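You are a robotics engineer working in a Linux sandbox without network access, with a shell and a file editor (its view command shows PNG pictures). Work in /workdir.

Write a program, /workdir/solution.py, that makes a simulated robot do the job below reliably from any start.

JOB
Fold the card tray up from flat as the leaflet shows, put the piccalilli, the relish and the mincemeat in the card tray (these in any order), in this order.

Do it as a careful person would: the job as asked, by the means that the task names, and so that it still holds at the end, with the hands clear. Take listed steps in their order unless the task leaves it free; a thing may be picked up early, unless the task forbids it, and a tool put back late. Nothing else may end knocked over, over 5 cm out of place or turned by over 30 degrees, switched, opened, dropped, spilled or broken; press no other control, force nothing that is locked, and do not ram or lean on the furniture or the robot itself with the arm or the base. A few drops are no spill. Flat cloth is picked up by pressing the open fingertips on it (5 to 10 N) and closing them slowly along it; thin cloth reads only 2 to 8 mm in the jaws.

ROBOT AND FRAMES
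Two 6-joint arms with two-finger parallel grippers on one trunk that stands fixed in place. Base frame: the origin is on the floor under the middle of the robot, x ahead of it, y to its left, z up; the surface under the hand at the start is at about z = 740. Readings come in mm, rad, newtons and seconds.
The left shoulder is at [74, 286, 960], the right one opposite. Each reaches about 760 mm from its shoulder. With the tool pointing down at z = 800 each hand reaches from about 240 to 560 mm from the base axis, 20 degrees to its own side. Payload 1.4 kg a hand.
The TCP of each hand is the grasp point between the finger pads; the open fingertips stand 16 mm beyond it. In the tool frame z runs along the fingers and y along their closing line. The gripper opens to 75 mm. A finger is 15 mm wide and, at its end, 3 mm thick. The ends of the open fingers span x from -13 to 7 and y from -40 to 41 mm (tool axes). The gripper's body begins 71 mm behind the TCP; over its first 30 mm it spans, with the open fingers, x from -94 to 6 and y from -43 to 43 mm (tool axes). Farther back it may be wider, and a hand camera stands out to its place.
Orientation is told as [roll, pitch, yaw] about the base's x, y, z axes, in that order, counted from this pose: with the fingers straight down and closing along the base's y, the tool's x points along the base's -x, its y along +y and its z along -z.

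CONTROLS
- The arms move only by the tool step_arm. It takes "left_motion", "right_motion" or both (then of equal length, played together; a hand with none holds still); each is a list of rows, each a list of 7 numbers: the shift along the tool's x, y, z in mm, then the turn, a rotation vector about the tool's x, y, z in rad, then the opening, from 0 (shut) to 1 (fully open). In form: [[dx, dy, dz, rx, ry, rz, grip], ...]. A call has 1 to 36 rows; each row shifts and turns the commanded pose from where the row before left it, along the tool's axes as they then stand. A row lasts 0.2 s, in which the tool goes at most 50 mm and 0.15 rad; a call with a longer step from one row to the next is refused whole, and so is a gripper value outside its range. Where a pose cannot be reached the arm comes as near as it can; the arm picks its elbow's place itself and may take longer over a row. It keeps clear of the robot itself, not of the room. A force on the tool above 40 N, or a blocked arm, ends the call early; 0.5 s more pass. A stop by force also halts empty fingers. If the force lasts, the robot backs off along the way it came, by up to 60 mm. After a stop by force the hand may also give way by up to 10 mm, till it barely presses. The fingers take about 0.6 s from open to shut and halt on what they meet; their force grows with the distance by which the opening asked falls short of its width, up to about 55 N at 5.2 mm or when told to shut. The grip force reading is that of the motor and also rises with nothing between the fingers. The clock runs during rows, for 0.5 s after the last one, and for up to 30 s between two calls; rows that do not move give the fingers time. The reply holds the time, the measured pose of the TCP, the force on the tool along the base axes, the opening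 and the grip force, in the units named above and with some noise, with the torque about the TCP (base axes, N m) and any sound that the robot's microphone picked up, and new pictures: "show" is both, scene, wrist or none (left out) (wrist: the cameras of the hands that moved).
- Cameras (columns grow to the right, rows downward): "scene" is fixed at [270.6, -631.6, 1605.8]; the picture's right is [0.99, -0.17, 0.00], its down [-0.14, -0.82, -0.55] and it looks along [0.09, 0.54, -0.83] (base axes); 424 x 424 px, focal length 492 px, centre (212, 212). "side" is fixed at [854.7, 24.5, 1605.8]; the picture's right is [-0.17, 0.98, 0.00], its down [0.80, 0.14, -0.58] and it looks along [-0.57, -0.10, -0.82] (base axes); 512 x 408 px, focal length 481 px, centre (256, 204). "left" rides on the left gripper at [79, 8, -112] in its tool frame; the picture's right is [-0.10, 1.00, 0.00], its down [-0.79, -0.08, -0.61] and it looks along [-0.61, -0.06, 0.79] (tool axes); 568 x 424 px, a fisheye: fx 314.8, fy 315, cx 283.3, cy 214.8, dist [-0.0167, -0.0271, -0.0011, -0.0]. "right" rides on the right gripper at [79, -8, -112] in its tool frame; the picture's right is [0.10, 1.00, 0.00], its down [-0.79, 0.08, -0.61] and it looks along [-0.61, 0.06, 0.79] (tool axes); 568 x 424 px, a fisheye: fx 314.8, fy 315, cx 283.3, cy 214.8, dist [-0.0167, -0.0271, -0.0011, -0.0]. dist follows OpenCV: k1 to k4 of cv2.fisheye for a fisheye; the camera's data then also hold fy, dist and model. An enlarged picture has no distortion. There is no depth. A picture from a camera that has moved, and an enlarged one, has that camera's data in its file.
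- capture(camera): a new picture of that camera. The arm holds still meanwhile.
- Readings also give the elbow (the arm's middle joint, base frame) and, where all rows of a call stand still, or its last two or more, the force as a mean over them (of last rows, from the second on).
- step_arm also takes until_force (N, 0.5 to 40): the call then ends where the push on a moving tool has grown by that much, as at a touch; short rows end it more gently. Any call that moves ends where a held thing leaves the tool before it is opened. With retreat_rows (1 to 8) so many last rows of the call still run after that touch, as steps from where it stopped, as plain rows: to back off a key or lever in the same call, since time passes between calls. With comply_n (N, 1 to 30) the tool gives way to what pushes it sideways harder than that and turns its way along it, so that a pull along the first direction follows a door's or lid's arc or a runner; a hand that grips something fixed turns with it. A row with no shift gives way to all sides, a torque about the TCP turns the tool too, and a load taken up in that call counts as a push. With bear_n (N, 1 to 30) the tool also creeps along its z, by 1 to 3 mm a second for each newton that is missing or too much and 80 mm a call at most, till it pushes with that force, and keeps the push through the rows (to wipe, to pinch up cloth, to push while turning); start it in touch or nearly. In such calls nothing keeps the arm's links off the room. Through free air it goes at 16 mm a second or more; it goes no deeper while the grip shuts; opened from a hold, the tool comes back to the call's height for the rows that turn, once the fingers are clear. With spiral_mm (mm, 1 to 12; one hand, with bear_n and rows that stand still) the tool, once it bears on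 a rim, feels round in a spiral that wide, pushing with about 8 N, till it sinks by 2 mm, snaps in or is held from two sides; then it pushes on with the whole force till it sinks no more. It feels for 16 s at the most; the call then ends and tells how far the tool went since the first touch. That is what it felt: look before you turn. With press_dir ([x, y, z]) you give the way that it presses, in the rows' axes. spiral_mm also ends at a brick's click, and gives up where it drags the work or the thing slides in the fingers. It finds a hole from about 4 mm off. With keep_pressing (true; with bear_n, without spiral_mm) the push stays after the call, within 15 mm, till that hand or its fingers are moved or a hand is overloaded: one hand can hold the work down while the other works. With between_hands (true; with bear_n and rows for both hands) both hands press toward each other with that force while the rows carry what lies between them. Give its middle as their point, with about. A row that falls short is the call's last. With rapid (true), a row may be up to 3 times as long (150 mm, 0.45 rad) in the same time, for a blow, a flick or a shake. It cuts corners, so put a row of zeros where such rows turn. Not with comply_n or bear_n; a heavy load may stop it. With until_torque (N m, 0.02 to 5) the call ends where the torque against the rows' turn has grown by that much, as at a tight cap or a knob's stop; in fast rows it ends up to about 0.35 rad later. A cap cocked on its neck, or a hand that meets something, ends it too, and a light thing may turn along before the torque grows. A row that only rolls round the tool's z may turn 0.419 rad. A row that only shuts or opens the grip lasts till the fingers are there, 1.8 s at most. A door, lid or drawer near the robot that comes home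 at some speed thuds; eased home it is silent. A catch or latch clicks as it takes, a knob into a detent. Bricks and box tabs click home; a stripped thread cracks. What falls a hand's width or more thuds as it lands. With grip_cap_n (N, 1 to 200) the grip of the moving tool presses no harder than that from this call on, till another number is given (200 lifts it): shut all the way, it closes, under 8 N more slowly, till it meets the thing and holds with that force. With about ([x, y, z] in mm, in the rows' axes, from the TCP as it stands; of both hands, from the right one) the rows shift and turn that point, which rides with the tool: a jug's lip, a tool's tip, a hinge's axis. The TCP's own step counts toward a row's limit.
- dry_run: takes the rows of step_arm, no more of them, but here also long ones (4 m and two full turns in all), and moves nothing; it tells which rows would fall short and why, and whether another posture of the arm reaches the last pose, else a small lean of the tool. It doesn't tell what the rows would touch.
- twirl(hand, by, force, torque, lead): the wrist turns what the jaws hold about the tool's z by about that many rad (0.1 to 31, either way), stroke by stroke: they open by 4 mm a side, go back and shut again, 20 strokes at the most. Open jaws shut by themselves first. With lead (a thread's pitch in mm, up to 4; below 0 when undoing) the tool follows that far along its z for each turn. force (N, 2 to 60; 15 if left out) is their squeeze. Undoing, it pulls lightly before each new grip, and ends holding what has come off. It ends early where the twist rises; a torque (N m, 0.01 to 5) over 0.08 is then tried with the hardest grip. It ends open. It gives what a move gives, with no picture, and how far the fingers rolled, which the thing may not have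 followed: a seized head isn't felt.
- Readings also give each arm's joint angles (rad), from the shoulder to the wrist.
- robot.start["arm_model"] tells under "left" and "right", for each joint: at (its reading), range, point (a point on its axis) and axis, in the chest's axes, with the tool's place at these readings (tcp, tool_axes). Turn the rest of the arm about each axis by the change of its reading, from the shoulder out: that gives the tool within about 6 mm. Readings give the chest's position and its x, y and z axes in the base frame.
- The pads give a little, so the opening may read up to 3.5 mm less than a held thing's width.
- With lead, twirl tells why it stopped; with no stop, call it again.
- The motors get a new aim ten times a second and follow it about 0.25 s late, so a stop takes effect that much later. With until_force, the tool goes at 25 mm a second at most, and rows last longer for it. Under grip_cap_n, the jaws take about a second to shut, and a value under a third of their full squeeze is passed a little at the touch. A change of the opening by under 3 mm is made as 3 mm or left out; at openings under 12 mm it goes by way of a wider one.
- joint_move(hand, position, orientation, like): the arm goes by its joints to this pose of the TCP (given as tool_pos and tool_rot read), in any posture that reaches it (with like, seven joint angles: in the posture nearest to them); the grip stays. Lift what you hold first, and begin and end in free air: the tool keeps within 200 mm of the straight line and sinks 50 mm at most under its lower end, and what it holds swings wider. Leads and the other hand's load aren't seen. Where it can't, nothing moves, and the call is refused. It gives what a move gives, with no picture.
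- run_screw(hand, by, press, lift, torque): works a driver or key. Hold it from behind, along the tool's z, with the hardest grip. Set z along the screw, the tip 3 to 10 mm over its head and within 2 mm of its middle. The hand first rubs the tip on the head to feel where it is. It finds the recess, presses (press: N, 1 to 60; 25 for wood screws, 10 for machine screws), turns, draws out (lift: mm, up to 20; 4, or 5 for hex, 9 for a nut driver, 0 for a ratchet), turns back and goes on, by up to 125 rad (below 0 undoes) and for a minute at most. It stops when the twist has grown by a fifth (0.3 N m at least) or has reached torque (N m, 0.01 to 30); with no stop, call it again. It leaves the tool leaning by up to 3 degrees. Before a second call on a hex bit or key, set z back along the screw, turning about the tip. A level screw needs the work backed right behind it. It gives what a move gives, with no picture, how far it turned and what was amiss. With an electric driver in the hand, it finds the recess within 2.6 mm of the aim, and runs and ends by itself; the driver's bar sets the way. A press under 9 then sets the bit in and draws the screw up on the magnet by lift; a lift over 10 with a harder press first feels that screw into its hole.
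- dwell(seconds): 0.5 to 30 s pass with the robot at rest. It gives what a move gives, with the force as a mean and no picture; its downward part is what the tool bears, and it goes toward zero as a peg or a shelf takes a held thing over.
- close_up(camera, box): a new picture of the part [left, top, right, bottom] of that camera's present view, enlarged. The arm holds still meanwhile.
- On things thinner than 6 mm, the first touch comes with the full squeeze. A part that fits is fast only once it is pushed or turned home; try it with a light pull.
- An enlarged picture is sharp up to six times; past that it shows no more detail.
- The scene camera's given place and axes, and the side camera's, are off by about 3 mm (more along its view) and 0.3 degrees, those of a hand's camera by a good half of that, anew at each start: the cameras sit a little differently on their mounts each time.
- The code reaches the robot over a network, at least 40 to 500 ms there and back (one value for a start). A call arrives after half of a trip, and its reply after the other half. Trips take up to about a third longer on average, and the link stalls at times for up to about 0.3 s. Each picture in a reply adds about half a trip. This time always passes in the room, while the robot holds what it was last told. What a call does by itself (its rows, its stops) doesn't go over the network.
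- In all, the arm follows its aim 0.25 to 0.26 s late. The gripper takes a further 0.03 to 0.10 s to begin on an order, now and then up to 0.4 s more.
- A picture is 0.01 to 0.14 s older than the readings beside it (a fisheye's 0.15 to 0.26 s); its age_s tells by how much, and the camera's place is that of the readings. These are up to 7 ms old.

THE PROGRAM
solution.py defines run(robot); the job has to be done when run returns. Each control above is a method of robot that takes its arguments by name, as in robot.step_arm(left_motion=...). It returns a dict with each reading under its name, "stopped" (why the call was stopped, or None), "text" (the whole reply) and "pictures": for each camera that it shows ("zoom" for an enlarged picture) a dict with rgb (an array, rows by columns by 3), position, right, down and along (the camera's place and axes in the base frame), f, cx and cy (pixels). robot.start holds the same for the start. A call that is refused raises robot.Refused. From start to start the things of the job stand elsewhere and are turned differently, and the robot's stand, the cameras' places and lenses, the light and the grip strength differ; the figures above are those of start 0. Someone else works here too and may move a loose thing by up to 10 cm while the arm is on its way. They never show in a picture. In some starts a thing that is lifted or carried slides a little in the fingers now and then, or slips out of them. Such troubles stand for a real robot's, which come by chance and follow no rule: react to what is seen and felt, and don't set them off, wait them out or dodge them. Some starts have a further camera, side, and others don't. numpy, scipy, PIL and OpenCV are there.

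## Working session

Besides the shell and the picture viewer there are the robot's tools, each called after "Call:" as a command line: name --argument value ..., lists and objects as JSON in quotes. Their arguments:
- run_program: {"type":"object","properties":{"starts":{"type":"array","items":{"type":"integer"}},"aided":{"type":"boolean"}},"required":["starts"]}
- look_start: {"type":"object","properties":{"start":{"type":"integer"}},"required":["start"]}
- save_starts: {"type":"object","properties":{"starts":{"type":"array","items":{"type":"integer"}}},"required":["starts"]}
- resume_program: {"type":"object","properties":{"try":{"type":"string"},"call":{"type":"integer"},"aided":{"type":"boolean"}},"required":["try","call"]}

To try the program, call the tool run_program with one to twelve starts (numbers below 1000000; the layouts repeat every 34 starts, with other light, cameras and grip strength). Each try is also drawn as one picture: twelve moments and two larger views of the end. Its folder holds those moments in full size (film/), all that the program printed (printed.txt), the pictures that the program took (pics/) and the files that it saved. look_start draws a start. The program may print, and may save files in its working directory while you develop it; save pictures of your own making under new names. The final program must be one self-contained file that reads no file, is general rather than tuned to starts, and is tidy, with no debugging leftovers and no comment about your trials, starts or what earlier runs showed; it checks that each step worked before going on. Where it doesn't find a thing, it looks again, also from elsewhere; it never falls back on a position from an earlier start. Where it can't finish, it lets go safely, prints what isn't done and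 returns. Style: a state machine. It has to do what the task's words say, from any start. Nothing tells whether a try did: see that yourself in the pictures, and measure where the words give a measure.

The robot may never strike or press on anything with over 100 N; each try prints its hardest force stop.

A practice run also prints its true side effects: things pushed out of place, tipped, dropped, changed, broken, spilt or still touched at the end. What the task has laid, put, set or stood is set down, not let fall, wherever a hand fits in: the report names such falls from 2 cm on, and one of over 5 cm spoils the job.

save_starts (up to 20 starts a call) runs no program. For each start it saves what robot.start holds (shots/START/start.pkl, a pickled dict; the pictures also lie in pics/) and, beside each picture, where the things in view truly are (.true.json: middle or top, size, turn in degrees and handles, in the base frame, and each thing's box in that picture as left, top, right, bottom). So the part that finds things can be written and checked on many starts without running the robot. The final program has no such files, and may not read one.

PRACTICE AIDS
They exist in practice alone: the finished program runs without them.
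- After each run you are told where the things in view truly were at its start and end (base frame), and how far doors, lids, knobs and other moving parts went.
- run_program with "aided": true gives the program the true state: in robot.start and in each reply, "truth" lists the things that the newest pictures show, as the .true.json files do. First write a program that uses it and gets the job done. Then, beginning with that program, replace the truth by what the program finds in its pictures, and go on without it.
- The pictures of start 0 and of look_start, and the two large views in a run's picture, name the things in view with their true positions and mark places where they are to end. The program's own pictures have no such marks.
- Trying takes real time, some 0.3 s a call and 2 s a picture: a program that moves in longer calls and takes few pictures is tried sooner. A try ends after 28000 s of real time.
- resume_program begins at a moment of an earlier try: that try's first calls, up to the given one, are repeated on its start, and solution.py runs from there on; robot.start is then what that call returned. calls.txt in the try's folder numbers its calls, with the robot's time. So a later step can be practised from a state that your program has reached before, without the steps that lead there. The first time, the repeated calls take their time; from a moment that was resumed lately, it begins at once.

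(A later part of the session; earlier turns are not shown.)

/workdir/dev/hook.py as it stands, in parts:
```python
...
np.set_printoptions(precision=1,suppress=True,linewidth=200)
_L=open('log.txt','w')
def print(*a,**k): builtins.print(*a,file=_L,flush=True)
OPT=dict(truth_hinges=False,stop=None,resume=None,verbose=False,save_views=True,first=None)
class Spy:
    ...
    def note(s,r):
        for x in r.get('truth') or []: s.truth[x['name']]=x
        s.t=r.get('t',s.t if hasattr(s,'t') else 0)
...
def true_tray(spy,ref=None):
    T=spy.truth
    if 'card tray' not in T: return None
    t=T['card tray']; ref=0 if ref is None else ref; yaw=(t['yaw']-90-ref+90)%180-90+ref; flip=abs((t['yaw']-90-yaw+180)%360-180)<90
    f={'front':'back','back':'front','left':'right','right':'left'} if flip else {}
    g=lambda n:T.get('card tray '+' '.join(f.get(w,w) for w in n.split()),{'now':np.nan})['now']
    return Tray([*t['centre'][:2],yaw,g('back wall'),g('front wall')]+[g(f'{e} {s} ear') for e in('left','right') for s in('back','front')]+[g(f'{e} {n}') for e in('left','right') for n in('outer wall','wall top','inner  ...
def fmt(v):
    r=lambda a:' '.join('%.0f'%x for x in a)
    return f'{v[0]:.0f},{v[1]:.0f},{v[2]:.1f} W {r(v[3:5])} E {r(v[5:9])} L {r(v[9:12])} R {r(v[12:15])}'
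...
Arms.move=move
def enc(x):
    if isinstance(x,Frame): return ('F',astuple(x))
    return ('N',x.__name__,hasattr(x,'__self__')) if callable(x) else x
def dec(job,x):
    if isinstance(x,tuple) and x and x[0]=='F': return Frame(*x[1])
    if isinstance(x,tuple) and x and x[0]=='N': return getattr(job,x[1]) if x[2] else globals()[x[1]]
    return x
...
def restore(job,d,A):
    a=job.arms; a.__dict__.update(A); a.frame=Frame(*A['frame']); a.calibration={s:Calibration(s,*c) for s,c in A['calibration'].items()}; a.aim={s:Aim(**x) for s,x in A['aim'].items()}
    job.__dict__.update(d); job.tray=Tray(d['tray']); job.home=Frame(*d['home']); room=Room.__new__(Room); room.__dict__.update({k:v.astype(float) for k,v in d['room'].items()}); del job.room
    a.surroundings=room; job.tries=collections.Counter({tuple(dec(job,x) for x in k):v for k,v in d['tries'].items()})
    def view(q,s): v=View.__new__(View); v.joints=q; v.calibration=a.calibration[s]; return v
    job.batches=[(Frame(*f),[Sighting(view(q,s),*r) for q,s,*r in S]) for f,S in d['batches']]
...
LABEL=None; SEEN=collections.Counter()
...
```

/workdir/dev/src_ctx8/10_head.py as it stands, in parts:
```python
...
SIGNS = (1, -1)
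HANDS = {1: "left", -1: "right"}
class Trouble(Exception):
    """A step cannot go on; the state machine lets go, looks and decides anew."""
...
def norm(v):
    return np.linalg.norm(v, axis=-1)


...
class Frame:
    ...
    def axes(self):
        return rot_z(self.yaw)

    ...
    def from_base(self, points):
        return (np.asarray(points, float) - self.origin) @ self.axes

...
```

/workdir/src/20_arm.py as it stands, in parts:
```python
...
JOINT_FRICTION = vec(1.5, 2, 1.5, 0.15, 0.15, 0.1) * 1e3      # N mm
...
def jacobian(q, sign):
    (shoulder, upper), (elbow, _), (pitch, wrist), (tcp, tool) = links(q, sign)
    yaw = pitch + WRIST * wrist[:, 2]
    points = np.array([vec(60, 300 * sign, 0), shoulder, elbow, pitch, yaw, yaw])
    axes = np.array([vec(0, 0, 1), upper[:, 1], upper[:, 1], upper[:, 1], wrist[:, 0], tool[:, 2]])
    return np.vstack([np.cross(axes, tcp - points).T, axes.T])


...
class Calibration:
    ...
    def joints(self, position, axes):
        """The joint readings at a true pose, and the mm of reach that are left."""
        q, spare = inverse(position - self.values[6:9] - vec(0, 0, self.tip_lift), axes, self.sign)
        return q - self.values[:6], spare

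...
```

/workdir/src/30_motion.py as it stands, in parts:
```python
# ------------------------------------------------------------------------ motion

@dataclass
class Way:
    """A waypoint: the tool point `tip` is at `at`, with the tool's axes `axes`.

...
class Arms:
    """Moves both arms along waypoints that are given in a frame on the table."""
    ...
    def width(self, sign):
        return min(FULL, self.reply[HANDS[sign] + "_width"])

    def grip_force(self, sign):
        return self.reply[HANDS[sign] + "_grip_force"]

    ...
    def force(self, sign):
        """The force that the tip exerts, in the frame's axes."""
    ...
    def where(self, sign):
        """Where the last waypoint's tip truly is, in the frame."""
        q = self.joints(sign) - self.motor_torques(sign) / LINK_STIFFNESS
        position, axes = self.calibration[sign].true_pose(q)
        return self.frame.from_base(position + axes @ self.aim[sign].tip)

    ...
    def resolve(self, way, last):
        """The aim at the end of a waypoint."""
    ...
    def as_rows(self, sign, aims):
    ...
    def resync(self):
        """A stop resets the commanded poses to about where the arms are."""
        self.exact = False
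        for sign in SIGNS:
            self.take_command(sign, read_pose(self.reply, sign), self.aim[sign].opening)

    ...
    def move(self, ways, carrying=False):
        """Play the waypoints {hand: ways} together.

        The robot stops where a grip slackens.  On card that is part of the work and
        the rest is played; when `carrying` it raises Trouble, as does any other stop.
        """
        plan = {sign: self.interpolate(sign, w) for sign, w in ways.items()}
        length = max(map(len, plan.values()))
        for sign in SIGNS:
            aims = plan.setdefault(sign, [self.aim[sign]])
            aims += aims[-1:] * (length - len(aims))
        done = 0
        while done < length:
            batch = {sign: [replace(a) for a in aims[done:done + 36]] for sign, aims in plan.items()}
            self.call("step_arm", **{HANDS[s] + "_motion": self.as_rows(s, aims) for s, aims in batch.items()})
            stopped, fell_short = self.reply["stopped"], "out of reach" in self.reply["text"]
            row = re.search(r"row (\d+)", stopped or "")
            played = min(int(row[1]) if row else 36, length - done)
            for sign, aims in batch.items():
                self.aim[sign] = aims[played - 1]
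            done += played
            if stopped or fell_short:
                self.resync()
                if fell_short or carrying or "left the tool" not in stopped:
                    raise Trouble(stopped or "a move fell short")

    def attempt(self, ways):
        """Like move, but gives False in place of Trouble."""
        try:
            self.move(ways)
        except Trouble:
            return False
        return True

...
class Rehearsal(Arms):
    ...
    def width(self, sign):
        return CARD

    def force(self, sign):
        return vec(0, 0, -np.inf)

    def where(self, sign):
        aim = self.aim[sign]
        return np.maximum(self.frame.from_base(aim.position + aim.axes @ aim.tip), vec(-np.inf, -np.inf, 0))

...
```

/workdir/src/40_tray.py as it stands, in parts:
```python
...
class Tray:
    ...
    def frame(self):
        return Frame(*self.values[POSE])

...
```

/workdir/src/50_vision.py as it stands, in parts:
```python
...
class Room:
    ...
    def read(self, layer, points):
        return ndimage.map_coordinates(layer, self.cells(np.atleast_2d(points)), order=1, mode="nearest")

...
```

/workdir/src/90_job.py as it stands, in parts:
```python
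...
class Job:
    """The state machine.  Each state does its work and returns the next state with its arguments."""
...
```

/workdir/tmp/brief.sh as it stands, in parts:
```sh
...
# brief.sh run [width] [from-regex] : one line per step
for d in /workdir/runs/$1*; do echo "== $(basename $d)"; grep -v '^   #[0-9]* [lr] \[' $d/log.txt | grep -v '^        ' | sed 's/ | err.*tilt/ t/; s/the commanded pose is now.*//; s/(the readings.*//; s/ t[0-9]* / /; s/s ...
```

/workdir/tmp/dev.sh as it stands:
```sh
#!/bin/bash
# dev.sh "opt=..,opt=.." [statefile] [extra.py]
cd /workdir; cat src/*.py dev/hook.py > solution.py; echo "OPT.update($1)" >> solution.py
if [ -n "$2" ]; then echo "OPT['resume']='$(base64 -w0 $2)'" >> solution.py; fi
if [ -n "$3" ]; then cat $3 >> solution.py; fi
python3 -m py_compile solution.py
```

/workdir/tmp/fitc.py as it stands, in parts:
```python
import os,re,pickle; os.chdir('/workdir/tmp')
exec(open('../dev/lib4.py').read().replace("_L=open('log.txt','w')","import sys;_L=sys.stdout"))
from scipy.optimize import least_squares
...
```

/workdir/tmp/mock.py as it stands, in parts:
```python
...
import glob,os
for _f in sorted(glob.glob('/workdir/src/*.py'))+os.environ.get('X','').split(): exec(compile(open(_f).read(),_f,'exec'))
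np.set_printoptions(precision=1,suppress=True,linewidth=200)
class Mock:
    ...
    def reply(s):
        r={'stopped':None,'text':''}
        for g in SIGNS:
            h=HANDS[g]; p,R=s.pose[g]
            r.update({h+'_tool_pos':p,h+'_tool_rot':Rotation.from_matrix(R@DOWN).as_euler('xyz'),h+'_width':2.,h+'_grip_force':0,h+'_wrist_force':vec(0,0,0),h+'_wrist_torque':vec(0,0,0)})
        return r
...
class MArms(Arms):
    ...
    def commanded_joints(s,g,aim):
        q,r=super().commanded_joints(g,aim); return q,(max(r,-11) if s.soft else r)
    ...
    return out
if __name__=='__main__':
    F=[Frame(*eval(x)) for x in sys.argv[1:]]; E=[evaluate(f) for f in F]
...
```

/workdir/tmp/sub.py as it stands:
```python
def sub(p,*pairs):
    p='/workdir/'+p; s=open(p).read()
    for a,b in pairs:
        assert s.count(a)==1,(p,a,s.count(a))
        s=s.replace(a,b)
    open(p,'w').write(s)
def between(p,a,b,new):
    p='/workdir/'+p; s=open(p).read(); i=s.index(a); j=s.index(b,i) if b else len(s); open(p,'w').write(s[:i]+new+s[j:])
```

View /workdir/runs/088_start8/film.png

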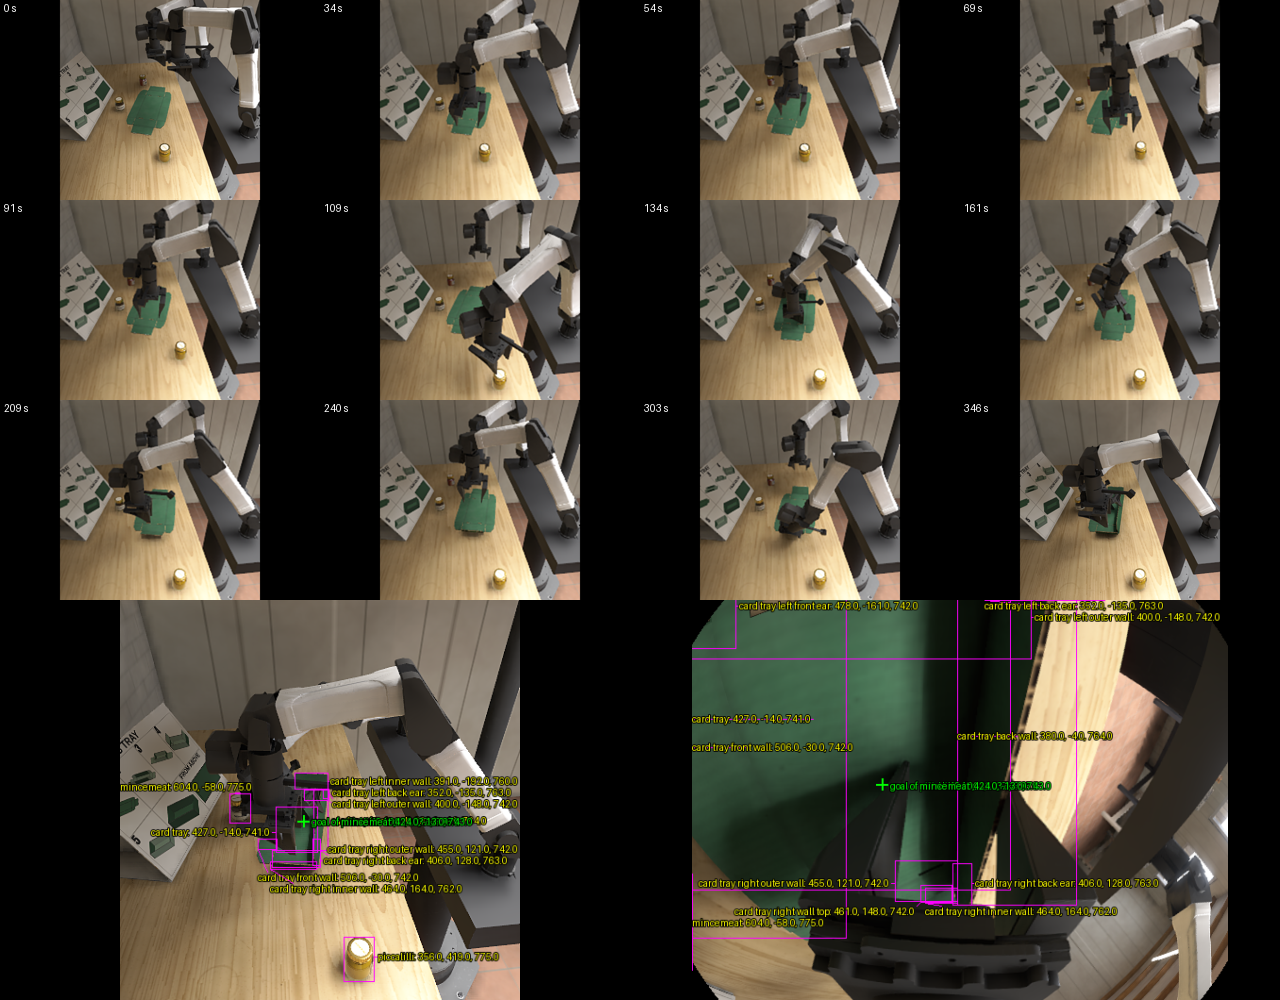

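```bash
cd /workdir; cat tmp/mock.py | head -50; cat > tmp/amp.py <<'E'
import sys,pickle,zlib,glob,re
sys.path.insert(0,'/workdir')
src=''.join(open(f).read() for f in sorted(glob.glob('/workdir/src/*.py')))+open('/workdir/dev/hook.py').read().replace("_L=open('log.txt','w')","_L=sys.stdout")
exec(src)
class R:
    start=pickle.load(open('/workdir/shots/0/start.pkl','rb')); Refused=Exception
def load(f):
    n,name,a,d,A=pickle.loads(zlib.decompress(open(f,'rb').read())); job=Job(R()); restore(job,d,A); return job,name,[dec(job,x) for x in a]
class Rec(Rehearsal):
    def move(self,ways,carrying=False):
        for sign,path in ways.items():
            for way in path:
                aim=self.aim[sign]=self.resolve(way,self.aim[sign])
                q0,spare=self.calibration[sign].joints(aim.position,aim.axes); q,room=self.commanded_joints(sign,aim)
                M=np.linalg.inv(jacobian(q0,sign).T)[:3]
                import itertools
                worst=max(norm(aim.wrench[:3]*-1+M@(JOINT_FRICTION*np.array(s))) for s in itertools.product((1,-1),repeat=6))
                self.log.append((worst,sign,round(spare,1),round(room),np.degrees(q0).round(),aim.wrench[:3].round()))
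def rec(job,step,*a,tray=None):
    tray=tray or job.tray; r=Rec(job.arms,tray.frame); r.log=[]; step(r,tray,*a); return r.log
if __name__=='__main__':
  for d in sorted(glob.glob('/workdir/runs/087*')):
    for l in open(d+'/log.txt'):
        m=re.match(r'@(\d+) t\d+ press_wall -1',l)
        if m:
            job,name,a=load(d+'/state%03d.pkl'%int(m[1])); L=rec(job,*a); print(d[-8:],fmt(job.tray.values)[:14],max(L,key=lambda x:x[0]),job.arms.calibration[-1].values[6:9])
E
python3 tmp/amp.py
```

```text
import sys; sys.path[:0]=['/workdir','/workdir/tmp']
import glob,os
for _f in sorted(glob.glob('/workdir/src/*.py'))+os.environ.get('X','').split(): exec(compile(open(_f).read(),_f,'exec'))
np.set_printoptions(precision=1,suppress=True,linewidth=200)
class Mock:
    class Refused(Exception): pass
    def __init__(s):
        s.pose={g:(vec(350,g*230,900),DOWN) for g in SIGNS}; s.start=s.reply(); s.calls=0
    def reply(s):
        r={'stopped':None,'text':''}
        for g in SIGNS:
            h=HANDS[g]; p,R=s.pose[g]
            r.update({h+'_tool_pos':p,h+'_tool_rot':Rotation.from_matrix(R@DOWN).as_euler('xyz'),h+'_width':2.,h+'_grip_force':0,h+'_wrist_force':vec(0,0,0),h+'_wrist_torque':vec(0,0,0)})
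        return r
    def step_arm(s,**k):
        s.calls+=1
        for g in SIGNS:
            p,R=s.pose[g]
            for r in k.get(HANDS[g]+'_motion',[]): p=p+R@r[:3]; R=R@from_rotvec(r[3:6])
            s.pose[g]=p,R
        return s.reply()
    def dwell(s,seconds): return s.reply()
class MArms(Arms):
    def __init__(s):
        super().__init__(Mock()); s.reset()
    def reset(s): s.m=dict(L=99,R=99,plat=99,gap=999); s.balls=[]; s.why={}
    def force(s,g): return vec(0,0,-20)
    def where(s,g,tip=None):
        a=s.aim[g]; p=s.frame.from_base(a.position+a.axes@a.tip); p[2]=max(p[2],0); return p
    def commanded_joints(s,g,aim):
        q,r=super().commanded_joints(g,aim); return q,(max(r,-11) if s.soft else r)
    soft=False
    def move(s,ways,carrying=False):
        s.soft=True; plan={g:s.interpolate(g,w) for g,w in ways.items()}; s.soft=False
        n=max(map(len,plan.values()))
        for i in range(0,n,2):
            A={g:(plan[g][min(i,len(plan[g])-1)] if g in plan else s.aim[g]) for g in SIGNS}; Q={}
            for g in SIGNS:
                q,r=s.commanded_joints(g,A[g]); Q[g]=q; k='L' if g>0 else 'R'
                if r<s.m[k]:
                    s.m[k]=r; d=np.minimum(q-JOINT_LOW,JOINT_HIGH-q); s.why[k]='J%d'%(d.argmin()+1) if abs(200*d.min()-r)<1e-6 else 'far'
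                s.m['plat']=min(s.m['plat'],gap_to_platform(q,g))
                c,rad=hand_balls(A[g].position,A[g].axes,A[g].opening); s.balls.append(np.c_[s.frame.from_base(c),rad])
            s.m['gap']=min(s.m['gap'],gap_between_arms(Q[1],Q[-1]))
        for g in plan: s.aim[g]=plan[g][-1]
def steps(f):
    T=Tray.flat(f); S={}
    class Null(MArms):
        def move(s,ways,carrying=False): pass
    for fn,*args in list(folds_needed(T,f))+[(shift_tray,f)]:
_start16 398,-12,-13.4  (np.float64(43.328434598717), -1, np.float64(20.6), 68, array([ 33.,  72.,  46.,  75., -34., -46.]), array([  1.,  -0., -19.])) [20.5 -0.1 -4.1]
_start20 396,-13,-10.3  (np.float64(61.737430448443384), -1, np.float64(8.1), 30, array([ 32.,  78.,  34.,  85., -33., -48.]), array([  1.,  -0., -19.])) [ 7.7  4.2 -2.4]
_start21 398,-9,-10.5 W (np.float64(51.62478989234958), -1, np.float64(12.2), 43, array([ 29.,  76.,  39.,  83., -38., -46.]), array([  1.,  -0., -19.])) [-9.1  1.9 -1.2]
_start29 397,-10,-10.4  (np.float64(55.417483746412906), -1, np.float64(10.2), 36, array([ 31.,  77.,  37.,  84., -34., -47.]), array([  1.,  -0., -19.])) [ 0.4  2.  -1.7]
7_start7 400,-10,-9.8 W (np.float64(55.13346259181873), -1, np.float64(10.9), 39, array([ 32.,  76.,  37.,  83., -35., -52.]), array([  1.,  -0., -19.])) [ 6.9 -0.6 -0.1]
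7_start8 398,-13,-10.8  (np.float64(94.85758470147817), -1, np.float64(3.4), 16, array([ 32.,  82.,  26.,  89., -31., -46.]), array([  1.,  -0., -19.])) [ 4.4  1.9 -1.1]
```

```bash
cd /workdir; cat > tmp/amp2.py <<'E'
exec(open('/workdir/tmp/amp.py').read().split("if __name__")[0])
import collections
res=collections.defaultdict(list)
for d in sorted(glob.glob('/workdir/runs/087*')):
    for l in open(d+'/log.txt'):
        m=re.match(r'@(\d+) t\d+ ((?:pry|crease|raise|press|fold|lift|roll)\S* .*)',l)
        if m:
            job,name,a=load(d+'/state%03d.pkl'%int(m[1])); L=rec(job,*a)
            for s in SIGNS:
                res[m[2],s].append('%3.0f'%max([x[0] for x in L if x[1]==s]+[0]))
for k,v in res.items(): print(k,*v)
E
python3 tmp/amp2.py
```

```text
('pry_flap 1', 1)  27  25  25  25  27  26
('pry_flap 1', -1)  35  35  35  35  35  35
('crease_flap 1', 1)  24  21  20  21  23  22
('crease_flap 1', -1)  15  16  16  16  15  15
('pry_flap -1', 1)  37  35  35  35  36  36
('pry_flap -1', -1)  26  25  25  25  26  26
('crease_flap -1', 1)  24  20  19  20  22  21
('crease_flap -1', -1)  17  17  18  17  17  17
('raise_wall -1', 1)  26  22  20  21  23  23
('raise_wall -1', -1)  24  27  33  29  28  28
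('press_wall -1', 1)  32  23  21  23  24  24
('press_wall -1', -1)  43  62  52  55  55  95
('raise_wall 1', 1)  31  23  24  26
('raise_wall 1', -1)  24  35  29  29
('press_wall 1', 1)  29  21  22  24
('press_wall 1', -1)  28  28  28  28
('fold_ear 1 1', 1)  66  31  48  44
('fold_ear 1 1', -1)  23  23  23  23
('fold_ear 1 -1', 1)  23  18  20  20
('fold_ear 1 -1', -1)  23  23  23  23
('fold_ear -1 1', 1)  25  24  24  24
('fold_ear -1 1', -1)  19  21  21  20
('fold_ear -1 -1', 1)  30  24  25  24
('fold_ear -1 -1', -1)  16  16  16  16
('lift_end 1', 1)  32  22  26  25
('lift_end 1', -1)  27  27  27  27
('roll_end 1', 1)  34  35  34  34  34
('roll_end 1', -1)  27  27  27  27  27
('press_end 1', 1)  28  29  29  29
('press_end 1', -1)  15  16  15  15
('lift_end -1', 1)  27  27  28
('lift_end -1', -1)  21  21  20
('roll_end -1', 1)  27  27  27  27  27  27
('roll_end -1', -1)  34  34  34  35  35  35
('press_end -1', 1)  19  21  21
('press_end -1', -1)  28  28  28
```

```bash
cd /workdir; tmp/dev.sh "verbose=('roll_end',),split=(('roll_end',1),),once=('roll_end',),no_recover=True,stop=('lift_end',)" runs/087_start29/state293.pkl; sed -n '/^def move/,/^Arms.move/p' dev/hook.py | head -3
```

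```text
def move(self,ways,*a,**k):
    if type(self) is Arms and LABEL in OPT.get('split',()) and len(ways)==1 and len(list(ways.values())[0])>1:
        (g,W),=ways.items()
```

```bash
cd /workdir; cat > tmp/e.py <<'E'
exec(open('/workdir/tmp/sub.py').read())
sub('src/30_motion.py',("aims[done:done + 36]","aims[done:done + ROWS_PER_CALL]"),("if row else 36,","if row else ROWS_PER_CALL,"),
 ("# ------------------------------------------------------------------------ motion\n","# ------------------------------------------------------------------------ motion\n\nROWS_PER_CALL = 36\n\n"))
between('dev/hook.py',"def move(self,ways,*a,**k):","def enc(x):",'''_call=Arms.call
def status(self,hands):
    spy=self.robot; s='   #%d '%spy.n
    for g in hands:
        A=self.aim[g]; p=self.where(g); s+=f"{HANDS[g][0]} {p.round()} e{(p-self.frame.from_base(A.position+A.axes@A.tip)).round()} F{self.force(g).round()} w{self.width(g):.0f} g{self.grip_force(g):.0f} "
    if spy.truth and OPT.get('peek',True):
        spy.note(spy.r.capture(camera=HANDS[list(hands)[0]])); spy.n+=1; s+='\\n        '+fmt(true_tray(spy,self.frame.yaw).values)+' t%d'%spy.truth['card tray']['tilt']
    print(s)
PEND=None
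def call(self,*a,**k):
    global PEND
    if PEND and PEND[0]: status(self,PEND[1])
    if PEND: PEND[0]=True
    _call(self,*a,**k)
Arms.call=call
def move(self,ways,*a,**k):
    global ROWS_PER_CALL,PEND
    split=LABEL in OPT.get('split',()) or STATE in OPT.get('split',()); ROWS_PER_CALL=OPT.get('rows',3) if split else 36
    PEND=[False,list(ways)] if split else None
    try: _move(self,ways,*a,**k)
    finally: PEND=None
    v=OPT['verbose']
    if split or v and (STATE in v or LABEL in v): status(self,ways)
Arms.move=move
''')
E
python3 tmp/e.py; cat tmp/sub.py; tmp/dev.sh "split=('roll_end',),once=('roll_end',),no_recover=True,stop=('lift_end',)" runs/087_start29/state293.pkl; grep -n "def enc" dev/hook.py
```

```text
def sub(p,*pairs):
    p='/workdir/'+p; s=open(p).read()
    for a,b in pairs:
        assert s.count(a)==1,(p,a,s.count(a))
        s=s.replace(a,b)
    open(p,'w').write(s)
def between(p,a,b,new):
    p='/workdir/'+p; s=open(p).read(); i=s.index(a); j=s.index(b,i) if b else len(s); open(p,'w').write(s[:i]+new+s[j:])
69:def enc(x):
```

Call:
resume_program --try "087_start29" --call 293 --aided true

```text
start 29: the program ran to its end; ended at 798 s after 144 calls; force stops 0; side effects: none; picture: runs/089_start29/film.png
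truly, at the start (base frame, mm): card tray middle [521.0, 32.0, 741.0], turned 101.0 degrees; piccalilli middle [423.0, 466.0, 775.0], turned 73.0 degrees; card tray inside top [517.0, 32.0, 743.0], turned 101.0 degrees; relish middle [687.0, -186.0, 775.0], turned 34.0 degrees; mincemeat middle [461.0, -227.0, 775.0], turned -54.0 degrees; card tray right back ear middle [417.0, 149.0, 741.0], turned to -0.0 degrees (shut 90.0, open 0.0); card tray right wall top middle [489.0, 194.0, 741.0], turned to -0.0 degrees (shut 90.0, open 0.0); card tray right inner wall middle [484.0, 221.0, 741.0], turned to -0.0 degrees (shut 90.0, open 0.0); card tray right outer wall middle [494.0, 167.0, 741.0], turned to 0.0 degrees (shut 90.0, open 0.0); card tray back wall middle [442.0, 17.0, 741.0], turned to -0.0 degrees (shut 90.0, open 0.0); card tray right front ear middle [573.0, 180.0, 741.0], turned to 0.0 degrees (shut 90.0, open 0.0); card tray front wall middle [600.0, 48.0, 741.0], turned to -0.0 degrees (shut 90.0, open 0.0); card tray left back ear middle [469.0, -115.0, 741.0], turned to 0.0 degrees (shut 90.0, open 0.0); card tray left outer wall middle [547.0, -103.0, 741.0], turned to 0.0 degrees (shut 90.0, open 0.0); card tray left wall top middle [553.0, -129.0, 741.0], turned to -0.0 degrees (shut 90.0, open 0.0); card tray left front ear middle [624.0, -84.0, 741.0], turned to -0.0 degrees (shut 90.0, open 0.0)
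truly, at the end (base frame, mm): card tray middle [399.0, -16.0, 741.0], turned 77.0 degrees; piccalilli middle [423.0, 466.0, 775.0], turned 73.0 degrees; card tray inside top [395.0, -15.0, 743.0], turned 77.0 degrees; relish middle [518.0, -425.0, 775.0], turned 63.0 degrees; mincemeat middle [539.0, -318.0, 775.0], turned -24.0 degrees; card tray right wall top middle [423.0, 91.0, 790.0], turned to 85.2 degrees (shut 90.0, open 0.0); card tray right outer wall middle [424.0, 94.0, 766.0], turned to 89.4 degrees (shut 90.0, open 0.0); card tray right inner wall middle [423.0, 87.0, 767.0], turned to 93.9 degrees (shut 90.0, open 0.0); card tray right back ear middle [391.0, 98.0, 765.0], turned to 89.5 degrees (shut 90.0, open 0.0); card tray left inner wall middle [358.0, -194.0, 761.0], turned to 52.5 degrees (shut 90.0, open 0.0); card tray left front ear middle [406.0, -132.0, 765.0], turned to 86.0 degrees (shut 90.0, open 0.0); card tray left back ear middle [342.0, -117.0, 765.0], turned to 89.0 degrees (shut 90.0, open 0.0); card tray right front ear middle [455.0, 84.0, 765.0], turned to 89.5 degrees (shut 90.0, open 0.0); card tray left wall top middle [362.0, -177.0, 742.0], turned to 0.8 degrees (shut 90.0, open 0.0); card tray left outer wall middle [368.0, -150.0, 742.0], turned to 0.0 degrees (shut 90.0, open 0.0); card tray back wall middle [343.0, -3.0, 766.0], turned to 87.9 degrees (shut 90.0, open 0.0)
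truly, parts that move: card tray right back ear turns from 90 (shut) to 0 (open) degrees: -0 at the start, -18 to 162.4 on the way, 89.5 at the end; card tray right wall top turns from 90 (shut) to 0 (open) degrees: -0 at the start, -0.3 to 86.8 on the way, 85.2 at the end; card tray right inner wall turns from 90 (shut) to 0 (open) degrees: -0 at the start, -0 to 132.7 on the way, 93.9 at the end; card tray right outer wall turns from 90 (shut) to 0 (open) degrees: 0 at the start, -0.5 to 90.6 on the way, 89.4 at the end; card tray back wall turns from 90 (shut) to 0 (open) degrees: -0 at the start, -0 to 142.5 on the way, 87.9 at the end; card tray right front ear turns from 90 (shut) to 0 (open) degrees: 0 at the start, -10.8 to 143.6 on the way, 89.5 at the end; card tray front wall turns from 90 (shut) to 0 (open) degrees: -0 at the start, -0 to 139.7 on the way, 87.8 at the end; card tray left back ear turns from 90 (shut) to 0 (open) degrees: 0 at the start, -18 to 164 on the way, 89 at the end
```

```bash
cd /workdir; cat > tmp/vlog.sh <<'E'
#!/bin/bash
cd /workdir; d=${1:-$(ls -d runs/*|tail -1)}; echo $d
sed 's/the commanded pose is now.*//; s/(the readings.*//; s/ | err.*//' $d/log.txt | awk '/^        /{printf " |%s",$0;next}{printf "\n%s",$0}' | sed 's/  */ /g; s/\. / /g; s/\.\]/]/g; s/-0 /0 /g; s/-0\]/0]/g; s/\[ /[/g; s/ t0//; s/\.0 W/ W/' | cut -c1-${2:-200}; echo; grep -A12 Traceback $d/printed.txt|tail -3
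E
tmp/vlog.sh | sed 's/ R 0 [0-9] 5[0-9]//' | head -60
```

```text
runs/089_start29

@294 t680 roll_end 1
 #295 l [-10 163 168] e[-2 0 -4] F[4 0 0] w70 g0 | 398,-17,-13 W nan 85 E 84 89 86 89 L 39 2 52
 #297 l [-11 178 161] e[-5 1 -3] F[7 -2 2] w63 g0 | 398,-17,-13 W nan 85 E 84 89 86 89 L 39 2 52
 #299 l [-7 191 153] e[-3 -1 -3] F[5 0 1] w58 g0 | 398,-17,-13 W nan 85 E 84 89 86 89 L 39 2 52
 #301 l [-6 206 145] e[-4 0 -3] F[7 0 0] w52 g0 | 398,-17,-13 W nan 85 E 84 89 86 89 L 39 2 52
 #303 l [5 220 136] e[5 0 -4] F[-5 0 0] w49 g0 | 398,-17,-13 W nan 85 E 84 89 86 89 L 39 2 52
 #305 r [-6 -134 169] e[-3 -4 3] F[4 3 0] w60 g0 | 398,-17,-13 W nan 85 E 84 89 86 89 L 39 2 52
 #307 r [-2 -108 154] e[3 1 2] F[-3 -3 0] w45 g0 | 398,-17,-13 W nan 85 E 84 89 86 89 L 39 2 52
 #309 r [-3 -86 140] e[3 1 2] F[-5 -4 0] w30 g0 | 398,-17,-13 W nan 85 E 84 89 86 89 L 39 2 52
 #311 r [-8 -68 124] e[0 -2 0] F[0 0 0] w15 g0 | 398,-17,-13 W 82 85 E 84 89 86 89 L 39 2 52
 #313 r [-9 -46 109] e[1 -2 -1] F[-2 0 2] w0 g41 | 398,-17,-13 W 82 85 E 84 89 86 89 L 39 2 52
 #315 r [-10 -46 41] e[0 -2 3] F[1 1 -3] w0 g41 | 398,-17,-13 W 82 85 E 84 89 86 89 L 39 2 52
 #317 r [-9 -45 11] e[1 -1 3] F[0 0 -1] w0 g41 | 398,-17,-13 W 82 85 E 84 89 86 89 L 39 2 52
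 #319 r [-10 -43 4] e[0 1 10] F[-1 6 -15] w0 g41 | 398,-15,-13 W 82 85 E 84 89 86 89 L 39 2 52
 #321 r [-10 -44 4] e[0 0 10] F[-1 7 -13] w0 g41 | 398,-15,-13 W 82 85 E 84 89 86 89 L 39 2 52
 #323 r [-9 -45 4] e[2 -1 0] F[1 -1 -16] w0 g41 | 398,-15,-13 W 81 85 E 84 89 86 89 L 39 2 52
 #325 l [-8 233 119] e[-1 0 -4] F[2 0 0] w49 g0 r [-9 -45 4] e[2 -1 0] F[1 -1 -16] w0 g41 | 398,-15,-13 W 81 85 E 84 89 86 89 L 39 2 52
 #327 l [-14 222 104] e[1 0 -2] F[3 0 -2] w49 g0 r [-9 -45 4] e[2 -1 0] F[0 -1 -15] w0 g41 | 398,-15,-13 W 81 85 E 84 89 86 89 L 39 2 52
 #329 l [-17 215 71] e[3 0 -3] F[-2 -1 -1] w49 g0 r [-9 -45 4] e[2 -1 0] F[1 -1 -16] w0 g41 | 398,-15,-13 W 81 85 E 84 89 86 89 L 39 2 52
 #331 l [-16 202 29] e[4 0 -5] F[-5 -3 2] w49 g0 r [-8 -45 4] e[2 -1 0] F[0 -2 -15] w0 g41 | 398,-15,-13 W 81 85 E 84 89 86 89 L 39 2 52
 #333 l [-18 160 33] e[2 -4 -1] F[-2 -2 0] w48 g0 r [-9 -45 4] e[1 -1 0] F[2 -1 -15] w0 g41 | 398,-15,-13 W 81 85 E 84 89 86 89 L 61 4 62
 #335 l [-21 128 34] e[-1 -8 0] F[2 -1 -1] w48 g0 r [-10 -45 3] e[1 -1 -1] F[2 1 -14] w0 g40 | 398,-15,-13 W 81 85 E 88 89 86 89 L 81 5 67
 #337 l [-16 115 33] e[4 -6 -2] F[-4 -1 1] w45 g0 r [-9 -44 4] e[2 -1 0] F[1 0 -15] w0 g41 | 398,-15,-13 W 81 85 E 89 89 86 89 L 88 6 74
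 #339 l [-15 113 31] e[5 -4 -4] F[-5 -2 -1] w45 g0 r [-8 -44 4] e[2 -1 0] F[0 1 -16] w0 g41 | 398,-15,-13 W 81 85 E 90 90 86 89 L 90 7 80
 #341 l [-21 114 31] e[-1 -3 -5] F[5 -2 -1] w38 g3 r [-9 -44 4] e[2 0 0] F[1 0 -15] w0 g40 | 398,-15,-13 W 81 85 E 90 90 86 89 L 90 10 100
 #343 l [-23 114 32] e[-3 -3 -4] F[7 -4 -3] w30 g2 r [-8 -44 4] e[2 0 0] F[1 0 -15] w0 g41 | 399,-15,-13 W 81 85 E 90 90 86 89 L 90 11 120
 #345 l [-22 114 32] e[-2 -3 -4] F[6 -4 -4] w30 g2 r [-8 -44 4] e[3 0 0] F[0 0 -16] w0 g41 | 399,-15,-13 W 81 85 E 90 90 86 89 L 90 11 120
 #347 l [-18 113 26] e[2 -4 -4] F[2 -1 -6] w24 g2 | 399,-15,-13 W 81 85 E 90 91 86 89 L 90 12 133
 #349 step_arm stopped in row 3 (left hand): the held thing left the tool; 
 #349 l [-17 102 23] e[0 0 0] F[1 0 -1] w22 g2 | 399,-15,-13 W 81 85 E 90 90 86 89 L 90 27 128
 #351 l [-14 110 21] e[6 -5 -3] F[-3 -1 -4] w18 g2 | 398,-16,-13 W 82 85 E 90 90 86 89 L 90 36 125
 #353 step_arm stopped in row 3 (left hand): the held thing left the tool; 
 #353 l [-17 106 20] e[-1 1 0] F[1 -1 -1] w15 g2 | 398,-16,-13 W 82 85 E 90 90 86 89 L 90 45 122
 #355 l [-21 113 19] e[-1 -4 -3] F[5 -2 -3] w12 g6 | 398,-16,-13 W 82 85 E 90 90 86 89 L 90 50 123
 #357 l [-20 113 19] e[0 -4 -3] F[5 -2 -3] w12 g6 | 398,-16,-13 W 82 85 E 90 90 86 89 L 90 50 123
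 #359 l [-29 105 22] e[-9 -1 -1] F[9 5 1] w11 g3 r [-5 -43 4] e[5 1 0] F[-3 -7 -20] w0 g41 | 398,-16,-13 W 82 85 E 90 90 86 89 L 91 52 123
 #361 l [-27 104 22] e[-7 -1 -1] F[6 6 3] w11 g3 r [-6 -43 4] e[4 1 0] F[-2 -7 -20] w0 g40 | 398,-16,-13 W 82 85 E 90 90 86 89 L 91 52 123
 #363 l [-28 102 21] e[-8 0 -2] F[7 7 3] w33 g3 | 398,-16,-13 W 82 85 E 90 90 86 89 L 91 53 123
 #365 l [-17 103 22] e[3 -2 -1] F[-6 8 0] w41 g3 | 398,-16,-13 W 82 85 E 90 90 86 89 L 91 54 123
 #367 l [-30 100 22] e[-10 2 -1] F[8 4 3] w51 g3 | 398,-16,-13 W 82 85 E 90 90 86 89 L 91 55 122
 #369 l [-29 106 22] e[-9 2 -1] F[6 4 1] w63 g2 | 398,-16,-13 W 82 85 E 90 90 86 89 L 91 56 122
 #371 l [-21 105 22] e[-1 -1 -1] F[-3 6 0] w66 g2 | 398,-16,-13 W 82 85 E 90 90 86 89 L 91 57 122
 #373 l [-21 105 22] e[-1 0 -1] F[-2 5 2] w66 g1 | 398,-16,-13 W 82 85 E 90 90 86 89 L 91 58 121
 #375 l [-18 103 23] e[2 -3 0] F[-5 8 0] w66 g1 | 398,-16,-13 W 82 85 E 90 90 86 89 L 91 59 120
 #377 l [-19 103 23] e[1 -3 0] F[-3 8 0] w66 g1 | 398,-16,-13 W 82 85 E 90 90 86 89 L 91 59 120
 #379 l [-19 102 23] e[1 -3 0] F[-3 8 0] w66 g0 | 398,-16,-13 W 82 85 E 90 90 86 89 L 91 59 120
 #381 l [-20 103 23] e[0 -3 0] F[-2 8 1] w66 g1 | 398,-16,-13 W 82 85 E 90 90 86 89 L 91 60 120
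 #383 l [-19 102 23] e[1 -3 0] F[-1 8 -1] w66 g1 | 398,-16,-13 W 82 85 E 90 90 86 89 L 91 60 120
 #385 l [-19 102 23] e[1 -3 0] F[-1 9 -1] w66 g0 | 398,-16,-13 W 82 85 E 90 90 86 89 L 91 60 120
 #387 l [-23 106 25] e[-3 1 4] F[5 6 -8] w66 g1 | 398,-16,-13 W 82 85 E 90 90 86 89 L 90 60 120
 #389 l [-23 106 25] e[-3 1 4] F[5 6 -9] w66 g1 | 399,-16,-13 W 82 85 E 90 90 86 89 L 90 60 120
 #391 l [-20 105 25] e[0 -1 4] F[-1 7 -18] w66 g1 | 399,-16,-13 W 82 85 E 90 90 86 89 L 90 64 116
 #393 l [-21 106 25] e[-1 0 4] F[-1 6 -18] w66 g1 | 399,-16,-13 W 82 85 E 90 90 86 89 L 90 66 114
 #395 l [-20 105 25] e[0 0 4] F[-5 6 -24] w66 g3 | 399,-16,-13 W 83 85 E 90 90 86 89 L 90 71 110
 #397 l [-20 105 24] e[0 0 3] F[-5 6 -21] w66 g3 | 399,-16,-13 W 83 85 E 89 89 86 89 L 90 80 100
 #399 step_arm heard: click, click
 #399 l [-20 104 21] e[0 -1 0] F[-9 8 -25] w67 g4 | 399,-16,-13 W 87 87 E 90 90 86 89 L 90 86 94
 #401 l [-19 104 21] e[1 -1 0] F[-11 7 -24] w67 g4 | 399,-16,-13 W 87 87 E 90 90 86 89 L 90 87 94
```

```bash
cd /workdir; tmp/dev.sh "verbose=('roll_end',),once=('roll_end',),no_recover=True,stop=('press_end',)" runs/087_start29/state293.pkl; grep -A8 "roll_end 1" runs/087_start29/log.txt | head -8 | cut -c1-260;  grep -A4 "roll_end 1" runs/087_start16/log.txt | cut -c1-260
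```

```text
@293 t678 roll_end 1
   #299 step_arm stopped in row 7 (left hand): the held thing left the tool; the commanded pose is now the measured one
   #301 step_arm stopped in row 4 (left hand): the held thing left the tool; the commanded pose is now the measured one
   true 410,16,-18.0 W 80 78 E 84 87 68 89 L 52 24 72 R 0 1 52 | err [ 1.9  1.4 -0.7] {5: -40, 10: 99, 11: 22, 13: 11, 14: -11} 0.93 tilt 0
@317 t736 shift_tray
   true 393,-13,-11.0 W 80 82 E 84 87 69 89 L 52 24 72 R 0 1 52 | err [ 2.3  3.  -0.5] {3: 3, 4: -3, 5: -38, 10: 81, 11: 23, 13: 11, 14: -11} 0.94 tilt 0
@325 t757 press_end 1
   true 394,-13,-12.0 W 82 82 E 81 87 69 89 L 46 24 72 R 0 1 52 | err [ 2.7  1.3 -0.1] {3: 3, 5: -31, 10: 50, 11: 12, 13: 14, 14: -14} 0.93 tilt 0
@286 t664 roll_end 1
   #293 step_arm stopped in row 4 (left hand): the held thing left the tool; the commanded pose is now the measured one
   true 408,17,-17.0 W 82 80 E 84 87 72 90 L 52 22 72 R 0 1 52 | err [ 1.9 -4.5 -0.9] {10: 63, 11: 16, 13: -8} 0.94 tilt 0
@309 t722 park 0
   true 408,17,-17.0 W 82 80 E 84 87 72 90 L 52 22 72 R 0 1 52 | err [ 2.2 -4.3 -1. ] {3: 2, 10: 62} 0.93 tilt 0
```

Call:
resume_program --try "087_start29" --call 293 --aided true

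```text
start 29: the program ran to its end; ended at 735 s after 38 calls; force stops 0; side effects: none; picture: runs/090_start29/film.png
truly, at the start (base frame, mm): card tray middle [521.0, 32.0, 741.0], turned 101.0 degrees; piccalilli middle [423.0, 466.0, 775.0], turned 73.0 degrees; card tray inside top [517.0, 32.0, 743.0], turned 101.0 degrees; relish middle [687.0, -186.0, 775.0], turned 34.0 degrees; mincemeat middle [461.0, -227.0, 775.0], turned -54.0 degrees; card tray right back ear middle [417.0, 149.0, 741.0], turned to -0.0 degrees (shut 90.0, open 0.0); card tray right wall top middle [489.0, 194.0, 741.0], turned to -0.0 degrees (shut 90.0, open 0.0); card tray right inner wall middle [484.0, 221.0, 741.0], turned to -0.0 degrees (shut 90.0, open 0.0); card tray right outer wall middle [494.0, 167.0, 741.0], turned to 0.0 degrees (shut 90.0, open 0.0); card tray back wall middle [442.0, 17.0, 741.0], turned to -0.0 degrees (shut 90.0, open 0.0); card tray right front ear middle [573.0, 180.0, 741.0], turned to 0.0 degrees (shut 90.0, open 0.0); card tray front wall middle [600.0, 48.0, 741.0], turned to -0.0 degrees (shut 90.0, open 0.0); card tray left back ear middle [469.0, -115.0, 741.0], turned to 0.0 degrees (shut 90.0, open 0.0); card tray left outer wall middle [547.0, -103.0, 741.0], turned to 0.0 degrees (shut 90.0, open 0.0); card tray left wall top middle [553.0, -129.0, 741.0], turned to -0.0 degrees (shut 90.0, open 0.0); card tray left front ear middle [624.0, -84.0, 741.0], turned to -0.0 degrees (shut 90.0, open 0.0)
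truly, at the end (base frame, mm): card tray middle [399.0, -16.0, 741.0], turned 77.0 degrees; piccalilli middle [423.0, 466.0, 775.0], turned 73.0 degrees; card tray inside top [395.0, -15.0, 743.0], turned 77.0 degrees; relish middle [518.0, -425.0, 775.0], turned 63.0 degrees; mincemeat middle [539.0, -318.0, 775.0], turned -24.0 degrees; card tray right wall top middle [424.0, 92.0, 790.0], turned to 85.1 degrees (shut 90.0, open 0.0); card tray right outer wall middle [425.0, 95.0, 766.0], turned to 89.4 degrees (shut 90.0, open 0.0); card tray right inner wall middle [423.0, 88.0, 767.0], turned to 94.0 degrees (shut 90.0, open 0.0); card tray right back ear middle [392.0, 99.0, 765.0], turned to 89.5 degrees (shut 90.0, open 0.0); card tray left inner wall middle [358.0, -193.0, 761.0], turned to 52.5 degrees (shut 90.0, open 0.0); card tray left front ear middle [406.0, -132.0, 765.0], turned to 86.0 degrees (shut 90.0, open 0.0); card tray left back ear middle [342.0, -116.0, 765.0], turned to 89.0 degrees (shut 90.0, open 0.0); card tray right front ear middle [456.0, 84.0, 765.0], turned to 89.5 degrees (shut 90.0, open 0.0); card tray left wall top middle [362.0, -176.0, 742.0], turned to 0.8 degrees (shut 90.0, open 0.0); card tray left outer wall middle [368.0, -149.0, 742.0], turned to 0.0 degrees (shut 90.0, open 0.0); card tray back wall middle [343.0, -3.0, 766.0], turned to 87.6 degrees (shut 90.0, open 0.0)
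truly, parts that move: card tray right back ear turns from 90 (shut) to 0 (open) degrees: -0 at the start, -0 to 90.2 on the way, 89.5 at the end; card tray right wall top turns from 90 (shut) to 0 (open) degrees: -0 at the start, -0 to 85.1 on the way, 85.1 at the end; card tray right inner wall turns from 90 (shut) to 0 (open) degrees: -0 at the start, -0 to 123.6 on the way, 94 at the end; card tray right outer wall turns from 90 (shut) to 0 (open) degrees: 0 at the start, 0 to 90.6 on the way, 89.4 at the end; card tray back wall turns from 90 (shut) to 0 (open) degrees: -0 at the start, -0 to 87.6 on the way, 87.6 at the end; card tray right front ear turns from 90 (shut) to 0 (open) degrees: 0 at the start, 0 to 90.1 on the way, 89.5 at the end; card tray front wall turns from 90 (shut) to 0 (open) degrees: -0 at the start, -0 to 87.6 on the way, 87.6 at the end; card tray left back ear turns from 90 (shut) to 0 (open) degrees: 0 at the start, 0 to 89 on the way, 89 at the end
```

```bash
cd /workdir; tmp/vlog.sh | sed 's/ R 0 [0-9] 5[0-9]//' | tail -n +6
```

```text
 #299 r [-12 -44 3] e[-2 0 9] F[1 6 -12] w0 g41 | 398,-15,-13 W 82 85 E 84 89 86 89 L 39 2 52
 #301 r [-7 -43 5] e[5 1 1] F[-2 -3 -16] w0 g41 | 398,-15,-13 W 82 85 E 84 89 86 89 L 39 2 52
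 #303 l [-23 114 33] e[-3 -3 -3] F[6 -4 -3] w31 g2 r [-9 -44 4] e[2 0 1] F[1 0 -14] w0 g40 | 398,-16,-13 W 81 85 E 90 90 86 89 L 90 11 119
 #305 l [-16 111 19] e[4 -6 -3] F[-1 0 -8] w13 g6 | 398,-16,-13 W 82 85 E 90 90 86 89 L 90 48 123
 #307 step_arm stopped in row 2 (left hand): the held thing left the tool; 
 #308 l [-21 104 21] e[-1 -1 -2] F[-1 8 3] w13 g3 r [-10 -47 4] e[1 -3 0] F[0 -5 -21] w0 g41 | 399,-16,-13 W 82 85 E 90 90 86 89 L 91 52 123
 #310 l [-19 103 23] e[1 -2 0] F[-1 8 0] w66 g0 | 399,-16,-13 W 82 85 E 90 90 86 89 L 91 59 120
 #312 l [-22 107 24] e[-2 2 3] F[6 6 -8] w66 g1 | 399,-16,-13 W 82 85 E 90 90 86 89 L 90 60 120
 #314 l [-19 106 26] e[1 1 5] F[0 7 -20] w66 g1 | 399,-16,-13 W 82 85 E 90 90 86 89 L 90 65 115
 #316 l [-20 106 24] e[0 1 3] F[-4 6 -23] w66 g2 | 399,-16,-13 W 83 85 E 90 90 86 89 L 90 72 108
 #318 step_arm heard: click, click
 #318 l [-21 107 20] e[-1 2 -1] F[-7 5 -23] w67 g5 | 399,-16,-13 W 86 86 E 90 90 86 89 L 90 84 97
 #320 l [-20 96 106] e[0 1 -4] F[-1 0 3] w66 g0 r [-10 -46 4] e[2 -2 1] F[-1 0 -23] w0 g41 | 399,-16,-13 W 88 88 E 90 90 86 89 L 89 85 94
 #322 l [1 223 140] e[1 3 0] F[1 0 1] w66 g0 r [0 -220 139] e[0 0 -1] F[-1 0 1] w0 g41 | 399,-16,-13 W 88 88 E 90 90 86 89 L 89 85 94
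 true 399,-16,-13 W 88 88 E 90 90 86 89 L 89 85 94
@331 t735 press_end 1
Not done: the tray is not folded and locked; 3 of the jars are not in the tray
end #331 t735 clicks 2
```

```bash
cd /workdir; cat > tmp/e.py <<'E'
exec(open('/workdir/tmp/sub.py').read())
between('src/30_motion.py',"        done = 0\n        while done < length:","    def attempt(",'''        done = slackened = 0
        while done < length:
            batch = {sign: [replace(a) for a in aims[done:done + ROWS_PER_CALL]] for sign, aims in plan.items()}
            self.call("step_arm", **{HANDS[s] + "_motion": self.as_rows(s, aims) for s, aims in batch.items()})
            stopped, fell_short = self.reply["stopped"], "out of reach" in self.reply["text"]
            row = re.search(r"row (\\d+)", stopped or "")
            played = min(int(row[1]) if row else ROWS_PER_CALL, length - done)
            for sign, aims in batch.items():
                self.aim[sign] = aims[played - 1]
            done += played
            if stopped or fell_short:
                self.resync()
                if fell_short or carrying or "left the tool" not in stopped or slackened > 8:
                    raise Trouble(stopped or "a move fell short")
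                done, slackened = done - 1, slackened + 1

''')
sub('src/30_motion.py',("On card that is part of the work and\n        the rest is played; when `carrying` it raises Trouble, as does any other stop.","On card that is part of the work, and the\n        move goes on from that row; when `carrying` it raises Trouble, as does any other stop."))
E
python3 tmp/e.py; tmp/dev.sh "verbose=('roll_end',),once=('roll_end',),no_recover=True,stop=('press_end',)" runs/087_start7/state340.pkl
```

```text
(no output)
```

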